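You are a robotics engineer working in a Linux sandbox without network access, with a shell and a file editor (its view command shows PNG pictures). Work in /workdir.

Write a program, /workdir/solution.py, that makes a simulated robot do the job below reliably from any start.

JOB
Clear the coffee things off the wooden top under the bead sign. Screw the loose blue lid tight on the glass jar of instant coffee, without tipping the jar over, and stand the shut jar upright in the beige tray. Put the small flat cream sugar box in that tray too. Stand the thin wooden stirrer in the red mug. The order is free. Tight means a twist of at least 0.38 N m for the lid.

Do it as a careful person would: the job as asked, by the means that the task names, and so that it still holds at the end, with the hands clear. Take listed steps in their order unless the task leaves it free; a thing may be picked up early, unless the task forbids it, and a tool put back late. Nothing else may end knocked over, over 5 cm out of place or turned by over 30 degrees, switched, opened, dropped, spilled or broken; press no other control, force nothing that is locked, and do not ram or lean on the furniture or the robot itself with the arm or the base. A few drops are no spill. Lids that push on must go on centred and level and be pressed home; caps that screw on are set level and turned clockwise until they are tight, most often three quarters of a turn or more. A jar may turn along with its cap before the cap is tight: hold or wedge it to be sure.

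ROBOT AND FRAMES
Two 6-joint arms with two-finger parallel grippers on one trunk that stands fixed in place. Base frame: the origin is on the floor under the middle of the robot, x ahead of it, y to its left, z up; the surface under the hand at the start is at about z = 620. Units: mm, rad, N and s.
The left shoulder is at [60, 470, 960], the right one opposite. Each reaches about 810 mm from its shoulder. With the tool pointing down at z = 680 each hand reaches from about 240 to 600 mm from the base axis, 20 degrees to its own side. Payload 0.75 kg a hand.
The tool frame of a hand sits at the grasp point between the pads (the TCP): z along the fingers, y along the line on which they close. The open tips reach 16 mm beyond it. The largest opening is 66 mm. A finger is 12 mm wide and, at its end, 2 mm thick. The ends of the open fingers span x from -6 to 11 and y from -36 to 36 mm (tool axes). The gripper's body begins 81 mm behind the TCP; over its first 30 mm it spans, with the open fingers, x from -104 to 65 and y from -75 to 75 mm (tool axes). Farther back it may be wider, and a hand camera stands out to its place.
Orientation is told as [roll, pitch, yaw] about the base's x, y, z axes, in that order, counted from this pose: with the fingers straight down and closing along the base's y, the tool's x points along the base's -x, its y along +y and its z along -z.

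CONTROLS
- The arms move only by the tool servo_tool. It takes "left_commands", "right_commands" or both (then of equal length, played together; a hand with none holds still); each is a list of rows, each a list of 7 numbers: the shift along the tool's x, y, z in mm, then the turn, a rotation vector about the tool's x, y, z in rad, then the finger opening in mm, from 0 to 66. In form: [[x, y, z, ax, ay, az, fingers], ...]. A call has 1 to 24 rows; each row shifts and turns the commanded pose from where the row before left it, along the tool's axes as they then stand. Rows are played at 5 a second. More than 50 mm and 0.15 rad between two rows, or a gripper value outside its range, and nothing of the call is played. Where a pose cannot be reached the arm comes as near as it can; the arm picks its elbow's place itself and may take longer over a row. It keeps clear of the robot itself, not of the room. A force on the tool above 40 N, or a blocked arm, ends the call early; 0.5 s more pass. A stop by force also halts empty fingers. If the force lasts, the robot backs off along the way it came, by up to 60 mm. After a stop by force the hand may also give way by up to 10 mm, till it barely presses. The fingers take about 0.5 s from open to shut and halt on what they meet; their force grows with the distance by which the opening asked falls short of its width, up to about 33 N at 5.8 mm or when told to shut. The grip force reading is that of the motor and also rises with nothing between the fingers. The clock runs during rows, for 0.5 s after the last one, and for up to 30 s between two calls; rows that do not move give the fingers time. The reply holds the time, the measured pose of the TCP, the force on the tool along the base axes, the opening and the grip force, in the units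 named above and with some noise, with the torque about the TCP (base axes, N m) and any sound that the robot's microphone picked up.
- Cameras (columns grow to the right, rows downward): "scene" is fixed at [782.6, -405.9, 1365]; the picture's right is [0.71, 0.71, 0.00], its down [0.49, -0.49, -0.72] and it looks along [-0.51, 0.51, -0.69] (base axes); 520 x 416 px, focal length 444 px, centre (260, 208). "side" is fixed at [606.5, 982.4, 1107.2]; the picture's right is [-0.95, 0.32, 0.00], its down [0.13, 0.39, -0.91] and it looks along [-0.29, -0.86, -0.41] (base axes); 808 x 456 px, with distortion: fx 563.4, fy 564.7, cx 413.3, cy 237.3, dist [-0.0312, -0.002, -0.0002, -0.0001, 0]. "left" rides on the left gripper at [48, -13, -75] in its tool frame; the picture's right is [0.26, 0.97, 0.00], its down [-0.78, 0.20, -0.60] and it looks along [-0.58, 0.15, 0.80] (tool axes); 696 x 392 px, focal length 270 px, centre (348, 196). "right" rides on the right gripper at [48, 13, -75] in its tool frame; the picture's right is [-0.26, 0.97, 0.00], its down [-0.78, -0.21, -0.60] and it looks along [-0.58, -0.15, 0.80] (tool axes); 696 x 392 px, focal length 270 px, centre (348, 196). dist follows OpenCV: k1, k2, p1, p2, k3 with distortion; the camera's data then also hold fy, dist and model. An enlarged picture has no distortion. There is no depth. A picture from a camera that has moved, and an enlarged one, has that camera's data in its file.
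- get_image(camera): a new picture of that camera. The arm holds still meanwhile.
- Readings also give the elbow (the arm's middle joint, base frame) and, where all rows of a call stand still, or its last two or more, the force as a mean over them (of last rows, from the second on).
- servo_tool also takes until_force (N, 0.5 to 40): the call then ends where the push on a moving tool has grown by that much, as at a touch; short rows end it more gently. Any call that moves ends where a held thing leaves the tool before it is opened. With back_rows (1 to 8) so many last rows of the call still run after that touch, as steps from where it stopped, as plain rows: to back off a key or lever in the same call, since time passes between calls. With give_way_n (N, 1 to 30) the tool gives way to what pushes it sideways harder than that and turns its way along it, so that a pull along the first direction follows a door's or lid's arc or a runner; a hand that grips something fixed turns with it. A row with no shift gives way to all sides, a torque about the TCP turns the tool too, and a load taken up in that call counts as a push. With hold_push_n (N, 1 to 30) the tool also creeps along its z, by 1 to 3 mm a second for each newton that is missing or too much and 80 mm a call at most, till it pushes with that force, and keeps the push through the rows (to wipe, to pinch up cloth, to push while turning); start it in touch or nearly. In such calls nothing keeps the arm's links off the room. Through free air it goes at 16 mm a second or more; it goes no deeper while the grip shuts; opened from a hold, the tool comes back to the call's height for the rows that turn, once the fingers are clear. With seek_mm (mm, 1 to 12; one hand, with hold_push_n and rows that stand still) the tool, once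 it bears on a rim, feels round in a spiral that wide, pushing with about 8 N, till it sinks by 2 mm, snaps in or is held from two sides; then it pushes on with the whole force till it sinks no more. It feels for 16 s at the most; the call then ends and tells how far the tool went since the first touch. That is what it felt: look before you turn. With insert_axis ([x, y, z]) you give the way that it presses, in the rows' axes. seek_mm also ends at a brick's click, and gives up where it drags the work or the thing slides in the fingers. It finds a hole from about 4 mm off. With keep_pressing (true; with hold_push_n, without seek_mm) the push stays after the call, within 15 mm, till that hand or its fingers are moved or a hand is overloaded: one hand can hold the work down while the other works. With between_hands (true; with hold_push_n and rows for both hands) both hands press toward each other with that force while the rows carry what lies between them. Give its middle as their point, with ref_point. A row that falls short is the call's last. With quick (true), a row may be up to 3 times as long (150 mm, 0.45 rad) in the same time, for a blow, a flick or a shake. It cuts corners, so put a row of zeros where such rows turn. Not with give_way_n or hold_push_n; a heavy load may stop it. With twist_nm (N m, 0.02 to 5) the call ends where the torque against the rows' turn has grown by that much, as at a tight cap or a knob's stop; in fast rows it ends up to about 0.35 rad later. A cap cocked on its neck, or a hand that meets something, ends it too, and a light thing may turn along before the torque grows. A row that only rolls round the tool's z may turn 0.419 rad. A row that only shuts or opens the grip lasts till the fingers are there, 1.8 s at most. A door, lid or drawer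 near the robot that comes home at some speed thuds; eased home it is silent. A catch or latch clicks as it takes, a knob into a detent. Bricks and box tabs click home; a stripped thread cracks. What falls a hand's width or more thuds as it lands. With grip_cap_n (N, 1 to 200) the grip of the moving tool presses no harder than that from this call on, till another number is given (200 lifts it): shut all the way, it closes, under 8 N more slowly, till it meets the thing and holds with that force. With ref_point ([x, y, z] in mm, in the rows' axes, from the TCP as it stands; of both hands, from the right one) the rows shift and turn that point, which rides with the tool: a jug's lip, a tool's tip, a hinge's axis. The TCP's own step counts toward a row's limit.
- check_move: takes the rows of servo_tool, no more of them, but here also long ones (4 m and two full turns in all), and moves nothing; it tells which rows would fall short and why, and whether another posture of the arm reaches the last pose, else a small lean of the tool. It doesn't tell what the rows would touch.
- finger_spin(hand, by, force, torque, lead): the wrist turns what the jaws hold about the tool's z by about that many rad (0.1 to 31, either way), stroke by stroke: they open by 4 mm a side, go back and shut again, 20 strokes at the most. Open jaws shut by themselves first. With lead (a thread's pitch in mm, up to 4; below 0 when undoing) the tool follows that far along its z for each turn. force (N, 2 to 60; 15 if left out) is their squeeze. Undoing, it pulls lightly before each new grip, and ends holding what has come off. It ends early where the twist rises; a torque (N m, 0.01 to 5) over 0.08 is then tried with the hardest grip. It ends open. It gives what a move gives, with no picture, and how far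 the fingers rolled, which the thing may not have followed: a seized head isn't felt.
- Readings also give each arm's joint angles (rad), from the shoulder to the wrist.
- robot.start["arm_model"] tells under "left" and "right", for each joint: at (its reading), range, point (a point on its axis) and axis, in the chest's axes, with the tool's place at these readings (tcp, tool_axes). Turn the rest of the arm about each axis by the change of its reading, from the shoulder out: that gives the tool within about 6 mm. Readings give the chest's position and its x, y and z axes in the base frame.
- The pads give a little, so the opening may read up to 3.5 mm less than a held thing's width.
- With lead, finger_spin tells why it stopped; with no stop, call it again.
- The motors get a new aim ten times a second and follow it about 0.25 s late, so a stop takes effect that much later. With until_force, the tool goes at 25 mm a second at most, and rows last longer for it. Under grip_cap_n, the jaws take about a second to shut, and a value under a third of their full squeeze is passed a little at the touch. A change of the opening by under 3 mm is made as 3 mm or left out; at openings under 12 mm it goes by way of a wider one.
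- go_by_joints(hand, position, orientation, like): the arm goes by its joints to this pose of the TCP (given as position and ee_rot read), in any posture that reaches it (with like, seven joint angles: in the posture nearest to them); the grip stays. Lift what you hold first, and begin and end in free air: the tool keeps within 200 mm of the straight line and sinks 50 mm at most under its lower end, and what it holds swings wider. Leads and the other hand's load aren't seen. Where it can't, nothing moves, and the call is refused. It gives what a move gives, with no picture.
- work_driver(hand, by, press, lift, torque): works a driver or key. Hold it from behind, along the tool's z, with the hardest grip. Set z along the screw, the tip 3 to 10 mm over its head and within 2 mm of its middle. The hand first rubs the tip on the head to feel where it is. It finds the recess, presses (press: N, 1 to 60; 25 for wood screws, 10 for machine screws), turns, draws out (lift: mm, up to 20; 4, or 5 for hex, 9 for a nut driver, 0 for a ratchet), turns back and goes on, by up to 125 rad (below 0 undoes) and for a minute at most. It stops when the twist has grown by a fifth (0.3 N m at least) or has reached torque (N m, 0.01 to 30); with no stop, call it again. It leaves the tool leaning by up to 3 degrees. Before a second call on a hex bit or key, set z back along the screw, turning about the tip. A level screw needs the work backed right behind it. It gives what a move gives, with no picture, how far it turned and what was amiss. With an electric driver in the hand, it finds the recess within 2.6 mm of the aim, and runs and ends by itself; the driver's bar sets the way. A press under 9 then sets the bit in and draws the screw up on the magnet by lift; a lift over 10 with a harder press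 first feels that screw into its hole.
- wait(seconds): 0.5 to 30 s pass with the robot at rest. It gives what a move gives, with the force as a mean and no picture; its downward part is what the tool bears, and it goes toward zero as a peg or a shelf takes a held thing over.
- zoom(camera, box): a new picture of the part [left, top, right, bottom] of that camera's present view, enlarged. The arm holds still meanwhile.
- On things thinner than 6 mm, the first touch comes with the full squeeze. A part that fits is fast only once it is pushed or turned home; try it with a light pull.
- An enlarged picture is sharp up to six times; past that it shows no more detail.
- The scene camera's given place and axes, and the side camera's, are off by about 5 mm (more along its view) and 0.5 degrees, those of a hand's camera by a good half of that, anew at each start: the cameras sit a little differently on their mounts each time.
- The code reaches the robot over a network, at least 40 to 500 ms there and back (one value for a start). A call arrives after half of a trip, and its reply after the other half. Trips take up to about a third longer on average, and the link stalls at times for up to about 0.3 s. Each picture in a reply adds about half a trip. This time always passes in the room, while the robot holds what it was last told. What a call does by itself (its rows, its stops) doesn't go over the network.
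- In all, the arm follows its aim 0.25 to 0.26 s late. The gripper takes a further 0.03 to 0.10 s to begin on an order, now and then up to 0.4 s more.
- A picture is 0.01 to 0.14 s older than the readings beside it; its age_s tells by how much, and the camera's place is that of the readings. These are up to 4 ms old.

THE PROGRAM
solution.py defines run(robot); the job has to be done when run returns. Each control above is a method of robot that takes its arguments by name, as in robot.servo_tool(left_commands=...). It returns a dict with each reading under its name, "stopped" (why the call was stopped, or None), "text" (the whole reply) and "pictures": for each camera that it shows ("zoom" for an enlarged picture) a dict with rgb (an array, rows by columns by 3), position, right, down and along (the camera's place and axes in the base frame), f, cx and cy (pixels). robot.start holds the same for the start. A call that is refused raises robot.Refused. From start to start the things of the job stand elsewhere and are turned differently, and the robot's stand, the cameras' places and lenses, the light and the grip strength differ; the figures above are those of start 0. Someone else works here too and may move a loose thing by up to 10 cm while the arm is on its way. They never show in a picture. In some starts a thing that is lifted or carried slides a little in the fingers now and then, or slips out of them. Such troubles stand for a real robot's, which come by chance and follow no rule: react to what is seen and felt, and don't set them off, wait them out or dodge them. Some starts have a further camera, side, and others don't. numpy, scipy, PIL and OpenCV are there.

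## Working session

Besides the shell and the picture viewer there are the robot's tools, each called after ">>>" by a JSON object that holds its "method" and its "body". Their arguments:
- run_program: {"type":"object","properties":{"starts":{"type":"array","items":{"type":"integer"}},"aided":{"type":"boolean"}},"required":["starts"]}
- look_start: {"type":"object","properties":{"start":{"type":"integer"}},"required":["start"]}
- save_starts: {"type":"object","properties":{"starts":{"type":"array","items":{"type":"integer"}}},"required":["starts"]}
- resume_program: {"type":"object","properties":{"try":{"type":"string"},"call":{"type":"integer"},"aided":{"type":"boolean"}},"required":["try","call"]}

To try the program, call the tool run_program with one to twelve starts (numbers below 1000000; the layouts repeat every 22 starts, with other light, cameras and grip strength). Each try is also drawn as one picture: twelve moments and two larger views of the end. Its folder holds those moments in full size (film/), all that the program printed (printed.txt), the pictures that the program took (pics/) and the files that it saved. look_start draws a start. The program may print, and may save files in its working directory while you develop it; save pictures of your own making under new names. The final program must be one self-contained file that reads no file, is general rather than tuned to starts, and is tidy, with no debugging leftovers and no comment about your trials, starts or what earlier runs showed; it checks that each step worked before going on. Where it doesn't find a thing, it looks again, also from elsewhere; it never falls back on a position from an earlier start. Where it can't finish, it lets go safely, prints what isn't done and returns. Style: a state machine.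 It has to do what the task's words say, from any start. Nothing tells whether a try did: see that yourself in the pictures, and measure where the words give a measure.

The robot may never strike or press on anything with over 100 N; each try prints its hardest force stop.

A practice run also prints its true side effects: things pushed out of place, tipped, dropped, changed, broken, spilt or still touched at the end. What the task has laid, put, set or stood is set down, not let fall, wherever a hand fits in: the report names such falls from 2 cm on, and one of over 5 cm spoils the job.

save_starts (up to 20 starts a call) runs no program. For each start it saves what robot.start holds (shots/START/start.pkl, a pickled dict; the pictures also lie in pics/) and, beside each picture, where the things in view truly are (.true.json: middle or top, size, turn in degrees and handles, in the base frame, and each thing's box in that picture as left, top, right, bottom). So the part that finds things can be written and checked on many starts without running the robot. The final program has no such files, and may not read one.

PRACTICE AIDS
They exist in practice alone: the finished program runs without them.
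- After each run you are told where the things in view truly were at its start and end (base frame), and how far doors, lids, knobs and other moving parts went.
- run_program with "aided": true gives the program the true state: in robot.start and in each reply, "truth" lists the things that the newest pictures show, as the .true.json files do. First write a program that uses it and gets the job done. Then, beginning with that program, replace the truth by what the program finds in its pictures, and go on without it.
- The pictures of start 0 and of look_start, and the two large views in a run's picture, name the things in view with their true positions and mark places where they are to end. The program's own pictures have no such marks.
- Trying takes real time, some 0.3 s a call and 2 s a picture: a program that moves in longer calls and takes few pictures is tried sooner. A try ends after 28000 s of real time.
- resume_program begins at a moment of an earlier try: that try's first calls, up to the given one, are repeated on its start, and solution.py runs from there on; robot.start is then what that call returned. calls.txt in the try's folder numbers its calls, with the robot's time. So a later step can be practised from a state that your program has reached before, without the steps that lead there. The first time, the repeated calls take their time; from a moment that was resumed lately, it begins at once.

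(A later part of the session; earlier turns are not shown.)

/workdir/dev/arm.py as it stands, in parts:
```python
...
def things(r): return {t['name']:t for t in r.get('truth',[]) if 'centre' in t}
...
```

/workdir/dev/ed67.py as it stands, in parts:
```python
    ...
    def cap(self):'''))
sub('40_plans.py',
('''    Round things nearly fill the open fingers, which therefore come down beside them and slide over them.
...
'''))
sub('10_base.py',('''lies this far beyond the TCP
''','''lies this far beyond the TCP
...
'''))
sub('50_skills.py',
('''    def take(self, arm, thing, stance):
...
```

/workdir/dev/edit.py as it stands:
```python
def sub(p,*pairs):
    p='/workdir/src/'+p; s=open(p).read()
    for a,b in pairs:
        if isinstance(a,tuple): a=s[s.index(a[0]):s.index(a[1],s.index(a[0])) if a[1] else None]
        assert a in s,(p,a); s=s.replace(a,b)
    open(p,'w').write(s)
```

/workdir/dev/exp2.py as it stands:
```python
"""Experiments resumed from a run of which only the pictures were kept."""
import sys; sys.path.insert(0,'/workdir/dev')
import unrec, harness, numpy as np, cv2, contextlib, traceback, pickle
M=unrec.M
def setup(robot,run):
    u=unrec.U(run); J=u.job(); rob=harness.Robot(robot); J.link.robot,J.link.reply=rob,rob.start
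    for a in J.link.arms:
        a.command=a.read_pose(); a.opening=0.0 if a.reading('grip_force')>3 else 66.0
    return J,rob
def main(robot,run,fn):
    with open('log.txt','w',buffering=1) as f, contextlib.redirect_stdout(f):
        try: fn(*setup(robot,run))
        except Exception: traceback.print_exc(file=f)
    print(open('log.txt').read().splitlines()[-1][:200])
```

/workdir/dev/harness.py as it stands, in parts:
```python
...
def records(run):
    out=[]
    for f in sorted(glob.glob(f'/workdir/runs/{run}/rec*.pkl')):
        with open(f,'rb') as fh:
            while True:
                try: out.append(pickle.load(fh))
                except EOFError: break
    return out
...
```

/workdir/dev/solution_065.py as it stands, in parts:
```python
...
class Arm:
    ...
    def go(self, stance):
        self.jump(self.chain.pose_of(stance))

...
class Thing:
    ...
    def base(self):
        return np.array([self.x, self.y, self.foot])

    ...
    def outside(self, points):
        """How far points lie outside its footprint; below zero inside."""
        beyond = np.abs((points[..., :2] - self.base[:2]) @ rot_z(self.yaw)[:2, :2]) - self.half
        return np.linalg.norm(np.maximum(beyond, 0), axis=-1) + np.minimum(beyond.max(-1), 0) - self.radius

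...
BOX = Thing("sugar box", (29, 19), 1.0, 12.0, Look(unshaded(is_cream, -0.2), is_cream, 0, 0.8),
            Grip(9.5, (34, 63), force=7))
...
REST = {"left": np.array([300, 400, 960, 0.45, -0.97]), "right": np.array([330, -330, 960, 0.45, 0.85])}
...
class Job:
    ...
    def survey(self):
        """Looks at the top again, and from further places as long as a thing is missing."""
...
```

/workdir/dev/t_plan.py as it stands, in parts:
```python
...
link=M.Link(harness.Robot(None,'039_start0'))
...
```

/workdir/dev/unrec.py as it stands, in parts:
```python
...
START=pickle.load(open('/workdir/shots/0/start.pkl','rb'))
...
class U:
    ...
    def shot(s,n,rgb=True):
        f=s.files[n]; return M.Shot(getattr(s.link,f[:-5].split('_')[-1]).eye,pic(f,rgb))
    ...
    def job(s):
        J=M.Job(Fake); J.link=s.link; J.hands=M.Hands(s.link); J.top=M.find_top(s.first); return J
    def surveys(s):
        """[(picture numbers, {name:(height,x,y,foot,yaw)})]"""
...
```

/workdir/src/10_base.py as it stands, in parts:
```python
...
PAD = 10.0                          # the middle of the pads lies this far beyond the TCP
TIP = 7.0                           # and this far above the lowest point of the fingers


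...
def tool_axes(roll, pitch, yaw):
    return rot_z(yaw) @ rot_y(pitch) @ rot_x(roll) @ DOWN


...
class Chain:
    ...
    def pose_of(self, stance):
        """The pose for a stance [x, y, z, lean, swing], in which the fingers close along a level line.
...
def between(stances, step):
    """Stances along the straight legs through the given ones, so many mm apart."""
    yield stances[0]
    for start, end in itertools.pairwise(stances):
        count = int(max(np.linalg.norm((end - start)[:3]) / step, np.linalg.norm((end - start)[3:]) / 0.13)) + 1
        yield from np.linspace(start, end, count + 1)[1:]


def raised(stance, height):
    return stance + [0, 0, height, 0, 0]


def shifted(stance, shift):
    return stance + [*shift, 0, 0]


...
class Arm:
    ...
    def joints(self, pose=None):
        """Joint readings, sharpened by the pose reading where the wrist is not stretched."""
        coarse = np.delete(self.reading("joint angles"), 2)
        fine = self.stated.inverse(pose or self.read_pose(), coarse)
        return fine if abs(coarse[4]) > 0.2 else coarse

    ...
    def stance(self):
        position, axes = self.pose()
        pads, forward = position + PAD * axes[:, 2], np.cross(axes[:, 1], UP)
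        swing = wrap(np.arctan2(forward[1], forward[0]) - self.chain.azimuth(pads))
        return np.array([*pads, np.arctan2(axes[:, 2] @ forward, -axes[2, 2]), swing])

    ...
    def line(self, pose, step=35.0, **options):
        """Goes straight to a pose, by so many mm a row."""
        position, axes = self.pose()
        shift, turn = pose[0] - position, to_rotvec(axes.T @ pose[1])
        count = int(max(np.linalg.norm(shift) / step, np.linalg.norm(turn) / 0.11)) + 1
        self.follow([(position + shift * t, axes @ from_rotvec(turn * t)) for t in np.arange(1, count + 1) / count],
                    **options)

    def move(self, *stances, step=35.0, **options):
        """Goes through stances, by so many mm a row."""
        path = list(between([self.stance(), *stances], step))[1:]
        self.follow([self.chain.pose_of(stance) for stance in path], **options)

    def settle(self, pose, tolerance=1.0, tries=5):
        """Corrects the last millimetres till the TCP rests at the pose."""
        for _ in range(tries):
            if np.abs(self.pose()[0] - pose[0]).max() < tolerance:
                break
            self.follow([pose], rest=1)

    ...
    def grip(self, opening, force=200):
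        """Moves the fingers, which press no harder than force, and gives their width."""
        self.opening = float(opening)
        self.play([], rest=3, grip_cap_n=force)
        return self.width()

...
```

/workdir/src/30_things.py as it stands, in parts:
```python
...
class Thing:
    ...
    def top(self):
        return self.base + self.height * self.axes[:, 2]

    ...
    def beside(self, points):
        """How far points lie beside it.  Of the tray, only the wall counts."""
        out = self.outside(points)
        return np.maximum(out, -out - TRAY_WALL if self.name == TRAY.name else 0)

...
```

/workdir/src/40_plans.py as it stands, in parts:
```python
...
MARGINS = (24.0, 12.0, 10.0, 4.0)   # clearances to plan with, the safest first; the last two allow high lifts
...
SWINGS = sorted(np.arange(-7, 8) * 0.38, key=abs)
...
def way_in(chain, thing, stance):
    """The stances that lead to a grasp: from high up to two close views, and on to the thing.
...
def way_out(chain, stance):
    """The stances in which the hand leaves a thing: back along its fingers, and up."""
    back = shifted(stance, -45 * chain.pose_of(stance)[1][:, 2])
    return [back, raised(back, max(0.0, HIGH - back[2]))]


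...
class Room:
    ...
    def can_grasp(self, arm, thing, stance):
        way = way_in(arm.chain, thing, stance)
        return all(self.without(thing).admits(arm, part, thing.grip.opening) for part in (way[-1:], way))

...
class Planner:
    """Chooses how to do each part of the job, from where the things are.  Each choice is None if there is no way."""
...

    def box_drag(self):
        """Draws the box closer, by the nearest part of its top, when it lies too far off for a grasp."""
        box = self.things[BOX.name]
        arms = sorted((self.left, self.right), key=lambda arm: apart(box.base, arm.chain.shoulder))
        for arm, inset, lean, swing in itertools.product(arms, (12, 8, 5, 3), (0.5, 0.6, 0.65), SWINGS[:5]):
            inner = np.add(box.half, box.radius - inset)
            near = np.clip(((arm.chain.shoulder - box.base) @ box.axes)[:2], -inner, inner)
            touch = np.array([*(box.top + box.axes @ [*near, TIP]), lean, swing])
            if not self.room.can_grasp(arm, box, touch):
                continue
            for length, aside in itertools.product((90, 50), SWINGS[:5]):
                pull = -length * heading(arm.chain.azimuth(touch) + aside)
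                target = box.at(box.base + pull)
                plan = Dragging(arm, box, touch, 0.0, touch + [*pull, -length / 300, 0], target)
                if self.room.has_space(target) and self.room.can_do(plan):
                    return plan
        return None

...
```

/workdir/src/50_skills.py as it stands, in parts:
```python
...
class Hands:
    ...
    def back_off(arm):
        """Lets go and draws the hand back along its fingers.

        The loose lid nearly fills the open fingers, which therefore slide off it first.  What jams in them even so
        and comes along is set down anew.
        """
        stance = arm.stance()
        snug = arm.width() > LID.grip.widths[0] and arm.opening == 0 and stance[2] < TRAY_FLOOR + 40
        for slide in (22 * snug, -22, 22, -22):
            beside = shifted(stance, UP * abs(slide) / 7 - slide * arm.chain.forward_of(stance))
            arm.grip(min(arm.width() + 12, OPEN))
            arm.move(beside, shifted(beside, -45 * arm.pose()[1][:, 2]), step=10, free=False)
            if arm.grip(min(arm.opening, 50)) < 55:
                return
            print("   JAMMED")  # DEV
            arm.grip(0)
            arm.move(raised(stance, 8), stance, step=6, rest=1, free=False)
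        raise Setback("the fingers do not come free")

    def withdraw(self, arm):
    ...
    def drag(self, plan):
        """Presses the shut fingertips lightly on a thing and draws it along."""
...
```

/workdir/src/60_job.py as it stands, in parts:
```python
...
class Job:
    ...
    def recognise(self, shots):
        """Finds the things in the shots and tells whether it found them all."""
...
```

```bash
cd /workdir/dev; cat > ed68.py <<'E'
from edit import sub
sub('40_plans.py',
(('''    def box_drag(self):''','''            if not self.room.can_grasp(arm, box, touch):'''),'''    def box_drag(self):
        """Draws the box closer, by a corner of its top, when it lies too far off for a grasp."""
        box, corners = self.things[BOX.name], list(itertools.product((1, -1), repeat=2))
        for inset, arm, swing, lean, corner in itertools.product((12, 8, 5, 3), (self.left, self.right), SWINGS[:7],
                                                                 (0.35, 0.5, 0.6, 0.65), corners):
            inner = np.add(box.half, box.radius - inset) * corner
            touch = np.array([*(box.top + box.axes @ [*inner, TIP]), lean, swing])
'''))
E
python3 ed68.py; sed -i 's/print("   drag".*/nd=globals().get("nd",0)+1/' t_far.py; timeout 500 python3 t_far.py 8 | tail -15
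cat > e_drag.py <<'E'
"""resume 066_start126 after the second survey: drag the box, then go on with it"""
import exp2, numpy as np, unrec, contextlib, io, cv2
M=exp2.M
def fn(J,rob):
    J.survey()
    for a in J.link.arms: a.go(M.REST[a.side])
    for m in M.MARGINS:
        J.plan=M.Planner(J.link,J.things,m).box_drag()
        if J.plan: break
    print('plan',m,J.plan.arm.side,J.plan.pick.round(2),J.plan.place.round(2),-J.things['sugar box'].outside(J.plan.pick))
    J.drag(); J.survey()
    b=J.things['sugar box']; print('after drag',b.base.round(),round(b.yaw,2))
def run(robot): exp2.main(robot,'066_start126',fn)
E
cat > ../solution.py <<'E'
import sys; sys.path.insert(0,'/workdir/dev')
import e_drag
def run(robot): e_drag.run(robot)
E
awk 'NR>=40 && NR<=80' ../runs/066_start126/calls.txt | awk '{printf "%s:%s ", $1, substr($4,1,3)}'
```

```text
0 [691. 166.] [700. 896.] mug 346 step 0
0 [673. 171.] [682. 887.] mug 333 step 0
0 [695. 202.] [689. 925.] mug 369 step 0
0 [635. 124.] [671. 827.] mug 276 step 0
2 [576.  26.] [680. 716.] mug 115 step 0
4 [573. -22.] [710. 681.] mug 119 step 0
7 [574.  23.] [682. 712.] mug 184 step 0
7 [628.  81.] [689. 791.] mug 260 step 0
8 [675. 166.] [686. 884.] mug 320 step 0
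13 [620.  73.] [686. 780.] mug 274 step 0
15 [672. 134.] [698. 860.] mug 135 step 0
15 [596.  94.] [655. 778.] mug 50 step 0
21 [540. -27.] [691. 653.] mug 95 step 0
13 of 176 [653. 655. 671. 680. 681. 682. 682. 686. 686. 689. 689. 698. 700.]
40:get 41:ser 42:get 43:ser 44:get 45:go_ 46:ser 47:ser 48:ser 49:ser 50:go_ 51:go_ 52:ser 53:go_ 54:ser 55:go_ 56:ser 57:get 58:get 59:ser 60:ser 61:get 62:get 63:ser 64:ser 65:get 66:get 67:ser 68:ser 69:get 70:get 71:go_ 72:go_ 73:go_ 74:go_ 75:go_ 76:go_ 77:get 78:get 79:ser 80:get 
```

>>> {"method": "resume_program", "body": {"try": "066_start126", "call": 74, "aided": false}}

```text
start 126: the program ran to its end; ended at 188 s after 62 calls; force stops 0; side effects: none; picture: runs/067_start126/film.png
truly, at the start (base frame, mm): coffee jar middle [305.0, 74.0, 701.0], turned -9.0 degrees; wooden stirrer middle [296.0, -305.0, 622.0], turned -46.0 degrees; staff mug0 top [498.0, -151.0, 626.0], turned 32.0 degrees; finished work tray top [392.0, 359.0, 622.0], turned 113.0 degrees; sugar box middle [459.0, 55.0, 626.0], turned 98.0 degrees; finished work tray middle [392.0, 359.0, 640.0], turned 113.0 degrees; lid middle [310.0, -40.0, 633.0], turned -90.0 degrees; button middle [787.0, 327.0, 853.0], turned -105.0 degrees; star charm middle [785.0, 265.0, 853.0], turned 148.0 degrees; button middle [787.0, 361.0, 853.0], turned 131.0 degrees; star charm middle [787.0, 229.0, 853.0], turned -88.0 degrees; round bead middle [787.0, 327.0, 787.0], turned -173.0 degrees; round bead middle [787.0, 424.0, 860.0], turned -122.0 degrees; round bead middle [787.0, 167.0, 860.0], turned 165.0 degrees; button middle [787.0, 264.0, 780.0], turned 80.0 degrees; round bead middle [787.0, 361.0, 787.0], turned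 63.0 degrees
truly, at the end (base frame, mm): coffee jar middle [305.0, 74.0, 701.0], turned -9.0 degrees; wooden stirrer middle [296.0, -305.0, 622.0], turned -46.0 degrees; staff mug0 top [498.0, -151.0, 626.0], turned 32.0 degrees; finished work tray top [392.0, 359.0, 622.0], turned 113.0 degrees; sugar box middle [536.0, -12.0, 626.0], turned 100.0 degrees; mug middle [514.0, -141.0, 668.0], turned 32.0 degrees; lid middle [310.0, -40.0, 633.0], turned -90.0 degrees; finished work tray middle [392.0, 359.0, 640.0], turned 113.0 degrees; star charm middle [786.0, 169.0, 780.0], turned 97.0 degrees; top plan chest drawer middle [509.0, 80.0, 532.0], slid to 0.0 (shut 0.0, open 613.0); top third small parts cabinet drawer middle [833.0, 246.0, 868.0], slid to 0.0 (shut 0.0, open 125.0); round bead middle [787.0, 264.0, 714.0], turned 12.0 degrees; button middle [787.0, 167.0, 707.0], turned 29.0 degrees; top right small parts cabinet drawer middle [833.0, 149.0, 868.0], slid to 0.0 (shut 0.0, open 125.0)
truly, parts that move: capsule machine crank turns from 0 (shut) to 1110 (open) degrees: 0 at the start, 0 to 0 on the way, 0 at the end; top plan chest drawer slides from 0 (shut) to 613 (open) mm: 0 at the start, 0 to 0 on the way, 0 at the end; second plan chest drawer slides from 0 (shut) to 613 (open) mm: -0 at the start, -0 to -0 on the way, -0 at the end; third plan chest drawer slides from 0 (shut) to 613 (open) mm: 0 at the start, 0 to 0 on the way, 0 at the end; top third small parts cabinet drawer slides from 0 (shut) to 125 (open) mm: 0 at the start, 0 to 0 on the way, 0 at the end; top right small parts cabinet drawer slides from 0 (shut) to 125 (open) mm: 0 at the start, 0 to 0 on the way, 0 at the end; top second small parts cabinet drawer slides from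 0 (shut) to 125 (open) mm: 0 at the start, 0 to 0 on the way, 0 at the end; second third small parts cabinet drawer slides from 0 (shut) to 125 (open) mm: 0 at the start, 0 to 0 on the way, 0 at the end
after drag [535. -15. 620.] 0.17
```

```bash
cd /workdir/runs/067_start126; ls; grep -n "plan" log.txt; sed -n 1,40p ../../dev/harness.py | head -60; ls pics | tr '\n' ' ' | cut -c1-900
```

```text
calls.txt
film
film.png
log.txt
pics
printed.txt
rec00.pkl
solution.py
9:plan 12.0 left [503.21  -0.62 639.     0.65   0.  ] [470.16  83.1  639.     0.35   0.  ] 3.0000000000000036
"""Records (and replays) the robot's replies while the real program runs."""
import pickle, cv2, numpy as np, os, glob, time
def pack(r):
    r=dict(r)
    if r.get('pictures'): r['pictures']={k:{**p,'rgb':cv2.imencode('.png',p['rgb'])[1]} for k,p in r['pictures'].items()}
    return r
def unpack(r):
    r=dict(r)
    if r.get('pictures'): r['pictures']={k:{**p,'rgb':cv2.imdecode(p['rgb'],1)} for k,p in r['pictures'].items()}
    return r
def records(run):
    out=[]
    for f in sorted(glob.glob(f'/workdir/runs/{run}/rec*.pkl')):
        with open(f,'rb') as fh:
            while True:
                try: out.append(pickle.load(fh))
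                except EOFError: break
    return out
class EndOfRecord(BaseException): pass
class Robot:
    class Refused(Exception): pass
    def __init__(s,live=None,src=None,upto=None,verbose=False):
        s.live=live; s.old=records(src) if src else []; s.n=0; s.verbose=verbose; s.truth={}; s.size=0
        if live is not None: s.Refused=live.Refused
        if upto is not None: s.old=s.old[:upto+1]
        s.start=unpack(s.old[0][2]) if s.old else live.start
        s.note(s.start); s.keep(s.old[0] if s.old else ('start',{},pack(s.start)))
    def note(s,r):
        for t in r.get('truth') or []:
            if 'centre' in t: s.truth[t['name']]=t
    def keep(s,rec):
        if s.live is None: return
        b=pickle.dumps(rec); s.size+=len(b)
        with open('rec%02d.pkl'%(s.size//30e6),'ab') as f: f.write(b)
    def __getattr__(s,name):
        def call(**kw):
            s.n+=1
            if s.n<len(s.old):
                rec=s.old[s.n]
                if rec[0]!=name: raise RuntimeError(f'replay diverges at {s.n}: {rec[0]} vs {name}')
095_left.json 095_left.png 096_right.json 096_right.png 100_left.json 100_left.png 101_right.json 101_right.png 104_left.json 104_left.png 106_right.json 106_right.png 109_left.json 109_left.png 110_right.json 110_right.png 119_left.json 119_left.png 120_right.json 120_right.png 122_left.json 122_left.png 124_left.json 124_left.png 147_left.json 147_left.png 148_right.json 148_right.png 151_left.json 151_left.png 152_right.json 152_right.png 155_left.json 155_left.png 156_right.json 156_right.png 160_left.json 160_left.png 161_right.json 161_right.png 
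```

```bash
cd /workdir/dev; cat > t_drag.py <<'E'
from unrec import *
u=U(sys.argv[2]); R=harness.records(sys.argv[1]); side=sys.argv[3]; arm=getattr(u.link,side)
for i,(name,kw,r) in enumerate(R):
    if name=='servo_tool' and side+'_commands' in kw:
        u.link.reply=r; s=arm.stance()
        if s[2]<720: print(i,len(kw[side+'_commands']),s.round(2),'q',arm.joints().round(3),'F',r[side+'_force'],'w',r[side+'_grip_width'],r['stopped'],'OOR' if 'reach' in r['text'] else '')
print(arm.chain.offset,arm.chain.shoulder)
E
python3 t_drag.py 067_start126 066_start126 left; python3 - <<'E'
import cv2,numpy as np,glob
d='/workdir/runs/067_start126/'
a=np.hstack([cv2.imread(d+'pics/122_left.png'),cv2.imread(d+'pics/124_left.png')])
cv2.imwrite('t.png',a); print(sorted(glob.glob(d+'film/*'))[:30])
E
```

```text
27 6 [449.82  52.93 706.76   0.44   0.01] q [0.8  0.87 1.48 0.02 0.36 0.01] F [-9.9, 11.9, 8.2] w 65.9 None 
29 6 [501.06   1.19 660.98   0.64   0.  ] q [ 0.8   1.13  1.18  0.05  0.2  -0.02] F [-14.5, 13.8, 10.3] w 65.9 None 
31 1 [501.78   0.73 656.29   0.64   0.  ] q [ 0.8   1.15  1.17  0.04  0.19 -0.02] F [-13.9, 14.6, 11.2] w 65.9 None 
32 2 [502.84  -0.88 657.52   0.66   0.01] q [ 0.8   1.15  1.17  0.04  0.18 -0.01] F [5.9, -5.1, 1.5] w 65.9 None 
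33 3 [501.07  -0.92 655.66   0.65   0.01] q [ 0.8   1.15  1.17  0.04  0.17 -0.01] F [3.7, -3.1, 3.2] w 0.0 None 
34 5 [500.51  -3.21 640.09   0.66   0.  ] q [0.81 1.2  1.14 0.02 0.16 0.  ] F [-13.4, 13.5, 14.0] w 0.0 None 
35 3 [495.98   0.45 630.18   0.63   0.  ] q [ 0.81  1.21  1.13  0.04  0.18 -0.02] F [-8.4, 6.2, 11.6] w 0.0 None 
36 18 [462.14  86.84 628.93   0.32   0.  ] q [ 0.74  1.06  1.36  0.04  0.41 -0.02] F [8.8, -8.3, -10.9] w 0.0 None 
37 4 [468.    82.91 653.26   0.34   0.  ] q [ 0.74  1.01  1.38  0.03  0.43 -0.01] F [12.4, -12.8, -13.4] w 0.0 None 
38 3 [467.34  84.75 652.87   0.34   0.01] q [0.74 1.   1.38 0.02 0.42 0.  ] F [14.5, -12.2, -11.6] w 12.2 None 
39 6 [455.45  93.9  690.32   0.34  -0.  ] q [ 0.74  0.88  1.5   0.04  0.43 -0.02] F [12.2, -10.7, -12.1] w 12.2 None 
40 3 [455.15  94.1  690.62   0.34  -0.  ] q [ 0.74  0.87  1.5   0.04  0.43 -0.02] F [12.0, -11.5, -11.0] w 12.2 None 
[ 0.02  0.01 -0.01 -0.02 -0.01  0.01] [ 59.26 470.26 960.27]
['/workdir/runs/067_start126/film/00_0s.png', '/workdir/runs/067_start126/film/01_12s.png', '/workdir/runs/067_start126/film/02_32s.png', '/workdir/runs/067_start126/film/03_56s.png', '/workdir/runs/067_start126/film/04_68s.png', '/workdir/runs/067_start126/film/05_80s.png', '/workdir/runs/067_start126/film/06_100s.png', '/workdir/runs/067_start126/film/07_115s.png', '/workdir/runs/067_start126/film/08_134s.png', '/workdir/runs/067_start126/film/09_150s.png', '/workdir/runs/067_start126/film/10_176s.png', '/workdir/runs/067_start126/film/11_188s.png']
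```

View /workdir/runs/067_start126/film.png

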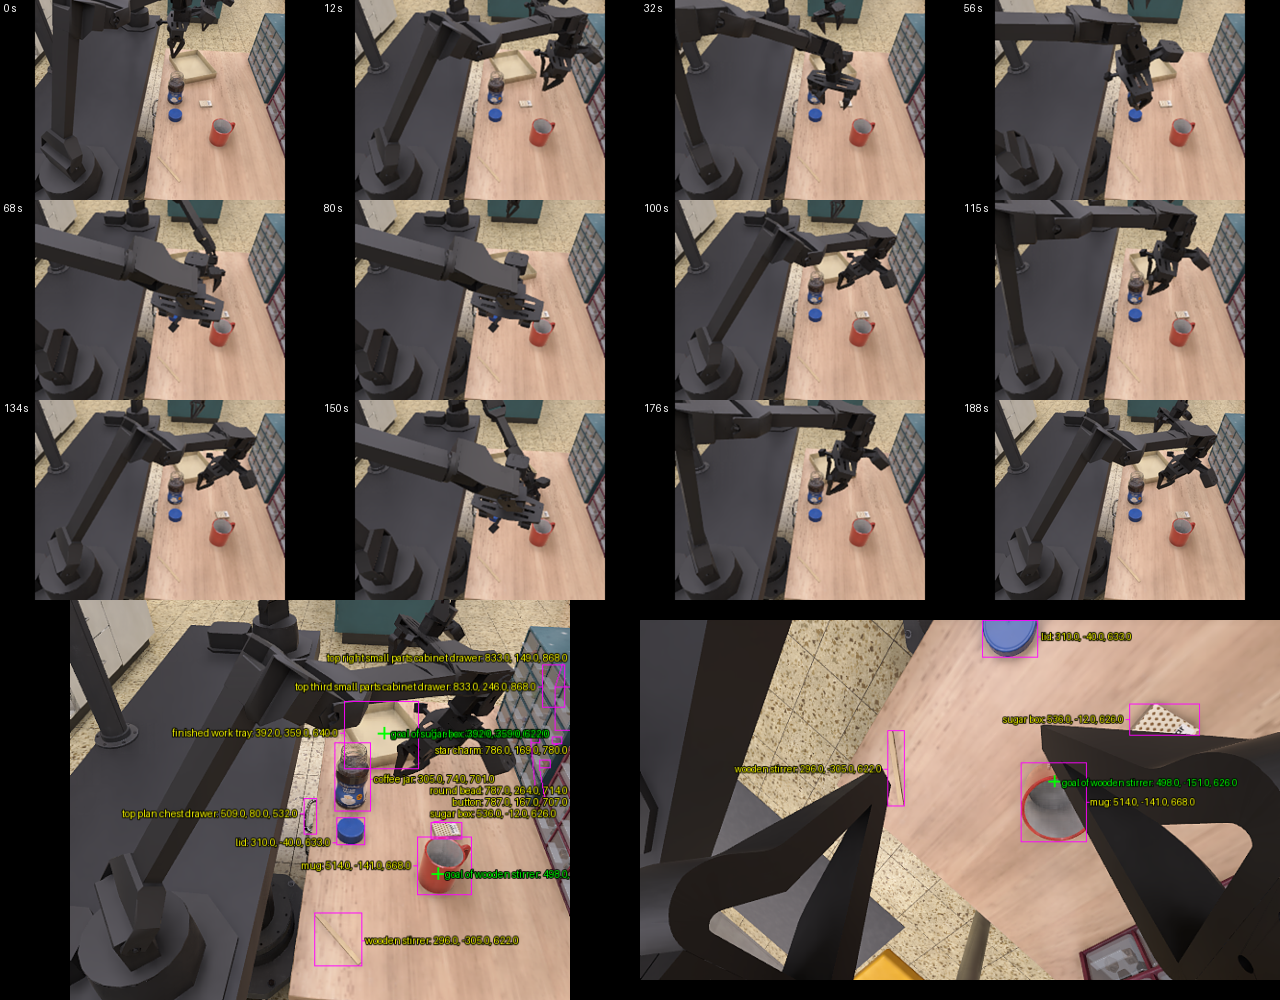

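```bash
cd /workdir/dev; cat > ed69.py <<'E'
from edit import sub
sub('10_base.py',('''TIP = 7.0                           # and this far above the lowest point of the fingers
''','''TIP = np.array([9.0, 0.0, 6.0])     # from there to the lowest point of the leaning fingers, in the tool's axes
'''))
sub('40_plans.py',
(('''    def box_drag(self):''','''            if not self.room.can_grasp(arm, box, touch):'''),'''    def box_drag(self):
        """Draws the box closer, by a corner of its top, when it lies too far off for a grasp."""
        box, corners = self.things[BOX.name], list(itertools.product((1, -1), repeat=2))
        insets = (12,) if self.room.margin > MARGINS[-1] else (12, 9, 7, 5)
        for inset, arm, swing, lean, corner in itertools.product(insets, (self.left, self.right), SWINGS[:7],
                                                                 (0.35, 0.5, 0.6, 0.65), corners):
            inner = np.add(box.half, box.radius - inset) * corner
            touch = np.array([*(box.top + box.axes @ [*inner, 0]), lean, swing])
            touch = shifted(touch, -arm.chain.pose_of(touch)[1] @ TIP)
'''))
sub('50_skills.py',('''        arm.grip(0)
        arm.move(touch, step=4, free=False)
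''','''        arm.grip(0)
        arm.settle(arm.chain.pose_of(raised(touch, 6)))
        arm.move(touch, step=3, free=False)
'''))
E
python3 ed69.py; cat > t_d126.py <<'E'
from unrec import *
u=U('066_start126'); J=u.job()
for k in (1,-1):
  with contextlib.redirect_stdout(io.StringIO()): J.recognise([u.shot(n) for n in u.surveys()[k][0]])
  for m in M.MARGINS:
    p=M.Planner(u.link,J.things,m).box_drag()
    print(k,m,p and (p.arm.side,p.pick.round(2),p.place.round(2),-J.things['sugar box'].outside(p.pick+0)))
E
python3 t_d126.py;  timeout 500 python3 t_far.py 8 | tail -1
```

```text
1 24.0 None
1 12.0 None
1 10.0 None
1 4.0 ('right', array([515.93,  -5.66, 642.22,   0.65,   0.  ]), array([433.59, -42.  , 642.22,   0.35,   0.  ]), np.float64(9.907939459893672))
-1 24.0 None
-1 12.0 None
-1 10.0 None
-1 4.0 ('right', array([515.79,  -5.4 , 642.22,   0.65,   0.  ]), array([433.47, -41.78, 642.22,   0.35,   0.  ]), np.float64(9.893555921104578))
16 of 176 [655. 668. 671. 677. 678. 679. 680. 681. 682. 682. 686. 686. 689. 689. 698. 700.]
```

>>> {"method": "resume_program", "body": {"try": "066_start126", "call": 74, "aided": false}}

```text
start 126: the program ran to its end; ended at 190 s after 67 calls; force stops 0; side effects: none; picture: runs/068_start126/film.png
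truly, at the start (base frame, mm): coffee jar middle [305.0, 74.0, 701.0], turned -9.0 degrees; wooden stirrer middle [296.0, -305.0, 622.0], turned -46.0 degrees; staff mug0 top [498.0, -151.0, 626.0], turned 32.0 degrees; finished work tray top [392.0, 359.0, 622.0], turned 113.0 degrees; sugar box middle [459.0, 55.0, 626.0], turned 98.0 degrees; finished work tray middle [392.0, 359.0, 640.0], turned 113.0 degrees; lid middle [310.0, -40.0, 633.0], turned -90.0 degrees; button middle [787.0, 327.0, 853.0], turned -105.0 degrees; star charm middle [785.0, 265.0, 853.0], turned 148.0 degrees; button middle [787.0, 361.0, 853.0], turned 131.0 degrees; star charm middle [787.0, 229.0, 853.0], turned -88.0 degrees; round bead middle [787.0, 327.0, 787.0], turned -173.0 degrees; round bead middle [787.0, 424.0, 860.0], turned -122.0 degrees; round bead middle [787.0, 167.0, 860.0], turned 165.0 degrees; button middle [787.0, 264.0, 780.0], turned 80.0 degrees; round bead middle [787.0, 361.0, 787.0], turned 63.0 degrees
truly, at the end (base frame, mm): coffee jar middle [305.0, 74.0, 701.0], turned -9.0 degrees; wooden stirrer middle [296.0, -305.0, 622.0], turned -46.0 degrees; staff mug0 top [491.0, -156.0, 626.0], turned 44.0 degrees; finished work tray top [392.0, 359.0, 622.0], turned 113.0 degrees; sugar box middle [455.0, -48.0, 626.0], turned 102.0 degrees; mug middle [504.0, -143.0, 668.0], turned 44.0 degrees; lid middle [310.0, -40.0, 633.0], turned -90.0 degrees; finished work tray middle [392.0, 359.0, 640.0], turned 113.0 degrees; star charm middle [786.0, 169.0, 780.0], turned 97.0 degrees; top plan chest drawer middle [509.0, 80.0, 532.0], slid to 0.0 (shut 0.0, open 613.0); round bead middle [787.0, 264.0, 714.0], turned 12.0 degrees; top third small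 parts cabinet drawer middle [833.0, 246.0, 868.0], slid to 0.0 (shut 0.0, open 125.0); button middle [787.0, 167.0, 707.0], turned 29.0 degrees; top right small parts cabinet drawer middle [833.0, 149.0, 868.0], slid to 0.0 (shut 0.0, open 125.0); second third small parts cabinet drawer middle [833.0, 246.0, 795.0], slid to 0.0 (shut 0.0, open 125.0)
truly, parts that move: capsule machine crank turns from 0 (shut) to 1110 (open) degrees: 0 at the start, 0 to 0 on the way, 0 at the end; top third small parts cabinet drawer slides from 0 (shut) to 125 (open) mm: 0 at the start, 0 to 0 on the way, 0 at the end; top right small parts cabinet drawer slides from 0 (shut) to 125 (open) mm: 0 at the start, 0 to 0 on the way, 0 at the end; top second small parts cabinet drawer slides from 0 (shut) to 125 (open) mm: 0 at the start, 0 to 0 on the way, 0 at the end; second third small parts cabinet drawer slides from 0 (shut) to 125 (open) mm: 0 at the start, 0 to 0 on the way, 0 at the end; second right small parts cabinet drawer slides from 0 (shut) to 125 (open) mm: 0 at the start, 0 to 0 on the way, 0 at the end; second second third small parts cabinet drawer slides from 0 (shut) to 125 (open) mm: 0 at the start, 0 to 0 on the way, 0 at the end; top plan chest drawer slides from 0 (shut) to 613 (open) mm: 0 at the start, 0 to 0 on the way, 0 at the end
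after drag [453. -50. 620.] 0.2
```

```bash
cd /workdir/dev; python3 t_drag.py 068_start126 066_start126 right | cut -c1-150; cat > t_clear.py <<'E'
from unrec import *
u=U('066_start126'); J=u.job()
with contextlib.redirect_stdout(io.StringIO()): J.recognise([u.shot(n) for n in u.surveys()[1][0]])
p=M.Planner(u.link,J.things,4.0).box_drag(); arm=p.arm
f=M.FINGER+[0,33,0,0]; hand=np.vstack([M.PALM,f,f*[1,-1,1,1]])
for st in M.between(M.way_in(arm.chain,p.thing,p.pick)[1:]+[p.place]+M.way_out(arm.chain,p.place)[:1],20):
    pos,ax=arm.chain.pose_of(st); b=pos+hand[:,:3]@ax.T; o=[]
    for k in ('mug','handle'):
        t=J.things[k]; c=np.hypot(t.beside(b),np.maximum(b[:,2]-t.top[2],0))-hand[:,3]; i=c.argmin(); o.append((k,round(c[i],1),hand[i,:3].astype(int).tolist()))
    if o[0][1]<20: print(st.round(2),o)
E
python3 t_clear.py; python3 - <<'E'
import cv2,numpy as np,glob
fs=sorted(glob.glob('/workdir/runs/068_start126/film/*'))
im=cv2.imread(sorted(glob.glob('/workdir/start0/pics/000_side.png'))[0]); print(im.shape)
s=cv2.imread('/workdir/start0/pics/000_scene.png')
cv2.imwrite('t.png',np.hstack([cv2.resize(im,(1212,684))[:624,:],cv2.resize(s,(780,624))]))
E
```

```text
27 6 [463.17 -57.75 709.17   0.44  -0.  ] q [0.81 0.88 1.46 0.01 0.34 0.05] F [-12.1, -11.8, 8.6] w 65.9 None 
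29 6 [517.89  -7.1  663.54   0.65   0.01] q [0.81 1.15 1.14 0.03 0.18 0.02] F [-15.7, -13.0, 10.7] w 65.9 None 
31 1 [514.72  -7.33 656.79   0.64   0.  ] q [0.81 1.16 1.14 0.02 0.18 0.03] F [-3.7, -5.8, 7.0] w 65.9 None 
32 2 [514.93  -8.64 656.54   0.64   0.  ] q [0.81 1.16 1.14 0.03 0.17 0.03] F [16.2, 17.6, -14.8] w 65.9 None 
33 2 [516.26  -8.27 657.46   0.65   0.01] q [0.81 1.16 1.14 0.04 0.17 0.01] F [-2.9, -0.5, -6.7] w 65.9 None 
34 2 [516.59  -8.37 658.55   0.65   0.01] q [0.81 1.16 1.14 0.04 0.17 0.02] F [0.3, 2.0, -10.2] w 65.9 None 
35 2 [517.16  -6.37 659.94   0.66   0.01] q [0.81 1.16 1.14 0.03 0.16 0.02] F [4.5, 3.8, -8.2] w 65.9 None 
36 3 [516.32  -4.79 660.79   0.66   0.01] q [ 0.81  1.15  1.14  0.07  0.16 -0.02] F [-1.9, 1.0, -7.6] w 0.0 None 
37 2 [515.42  -6.85 646.66   0.65   0.  ] q [ 0.81  1.19  1.12  0.06  0.15 -0.  ] F [-15.1, -13.4, 11.4] w 0.0 None 
38 2 [516.1   -7.33 648.05   0.65   0.  ] q [0.81 1.19 1.12 0.   0.17 0.05] F [-4.9, -7.5, -6.0] w 0.0 None 
39 2 [517.29  -6.72 643.89   0.65   0.  ] q [0.81 1.2  1.11 0.03 0.15 0.03] F [-15.7, -14.8, 10.5] w 0.0 None 
40 3 [516.26  -6.49 641.77   0.65   0.01] q [ 0.81  1.2   1.1   0.05  0.16 -0.  ] F [-12.8, -12.6, 12.8] w 0.0 None 
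41 18 [433.01 -46.29 640.69   0.34   0.  ] q [ 0.87  1.04  1.34 -0.    0.39  0.06] F [13.3, 14.4, -7.9] w 0.0 None 
42 3 [432.93 -42.74 661.58   0.35  -0.  ] q [0.87 1.   1.36 0.01 0.41 0.05] F [11.6, 13.6, -12.7] w 0.0 None 
43 3 [431.67 -44.07 660.89   0.34  -0.  ] q [0.87 0.99 1.37 0.01 0.41 0.05] F [12.8, 16.0, -13.3] w 12.2 None 
44 6 [423.27 -54.42 703.35   0.35  -0.01] q [ 0.87  0.86  1.49 -0.01  0.42  0.07] F [11.2, 12.9, -11.4] w 12.2 None 
45 3 [422.96 -54.82 703.36   0.35  -0.01] q [ 0.87  0.85  1.49 -0.01  0.42  0.07] F [11.2, 12.6, -11.4] w 12.2 None 
[-0.01  0.01 -0.    0.02  0.02 -0.07] [  60.74 -470.26  961.25]
[464.54 -58.12 709.89   0.45   0.  ] [('mug', np.float64(18.7), [0, -37, -4]), ('handle', np.float64(51.1), [0, -37, -4])]
[474.81 -47.63 701.36   0.49   0.  ] [('mug', np.float64(18.2), [0, -39, -28]), ('handle', np.float64(48.0), [0, -39, -28])]
[515.93  -5.66 642.22   0.65   0.  ] [('mug', np.float64(9.1), [0, -58, -98]), ('handle', np.float64(27.5), [0, -58, -98])]
[499.46 -12.93 642.22   0.59   0.  ] [('mug', np.float64(7.2), [0, -58, -98]), ('handle', np.float64(33.3), [0, -58, -98])]
[483.   -20.19 642.22   0.53   0.  ] [('mug', np.float64(8.1), [0, -58, -98]), ('handle', np.float64(41.0), [0, -58, -98])]
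[466.53 -27.46 642.22   0.47   0.  ] [('mug', np.float64(10.9), [0, -58, -98]), ('handle', np.float64(49.9), [0, -58, -98])]
[450.06 -34.73 642.22   0.41   0.  ] [('mug', np.float64(15.0), [0, -58, -98]), ('handle', np.float64(59.5), [0, -58, -98])]
(456, 808, 3)
```

View /workdir/dev/t.png

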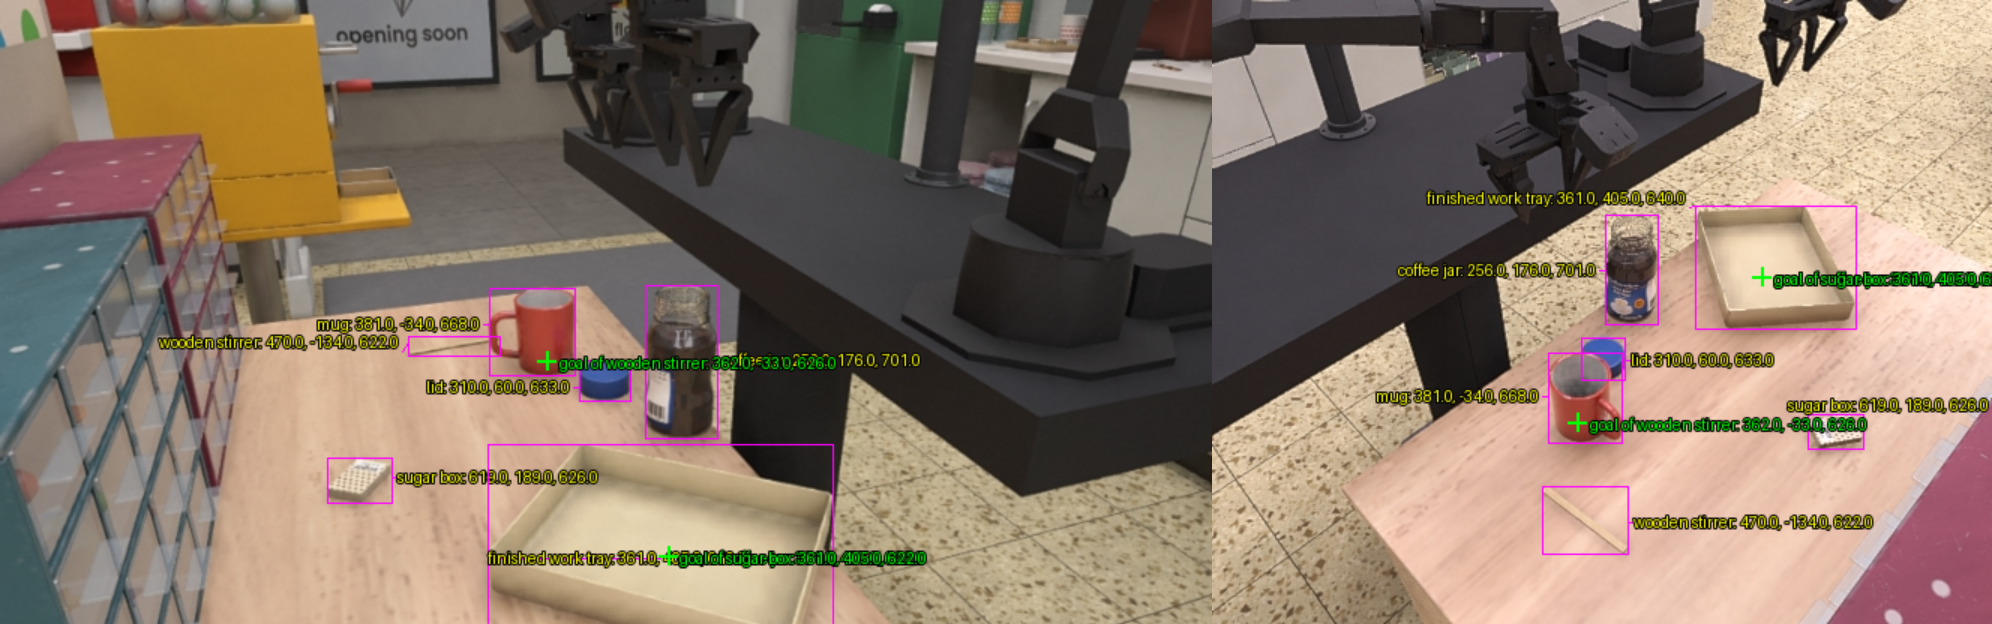

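```bash
cd /workdir/dev; cat > t_rail.py <<'E'
from unrec import *
import itertools
S=START; outs=[]
for cam,side in (('scene','right'),('side','left'),('side','right')):
    p=S['pictures'][cam]; pos=np.array(S[side+'_position']); ax=M.tool_axes(*S[side+'_ee_rot'])
    A=np.array([p['right'],p['down'],p['along']]).T
    def pr(P):
        l=(pos+np.array(P,float)@ax.T-p['position'])@A; return np.array([p['cx'],p['cy']])+p['f']*l[...,:2]/l[...,2:]
    c=pr([0,0,-70]); k=5; h=60
    x0,y0=int(c[0])-h,int(c[1])-h
    im=cv2.copyMakeBorder(p['rgb'][...,::-1],100,100,100,100,0)[y0+100:y0+100+2*h,x0+100:x0+100+2*h]
    im=cv2.resize((255*(im/255.)**0.5).astype(np.uint8),None,fx=k,fy=k,interpolation=cv2.INTER_CUBIC)
    C=list(itertools.product((-20,20),(-75,75),(-81,-105)))
    for a,b in itertools.combinations(C,2):
        if sum(i!=j for i,j in zip(a,b))==1: cv2.line(im,*[tuple(((pr(q)-[x0,y0])*k).astype(int)) for q in (a,b)],(0,255,255),1)
    for y in (-34,34): cv2.circle(im,tuple(((pr([0,y,16])-[x0,y0])*k).astype(int)),4,(0,0,255),-1)
    outs.append(im)
cv2.imwrite('t.png',np.hstack(outs))
E
rm -f t.png; python3 t_rail.py
```

```text
(no output)
```

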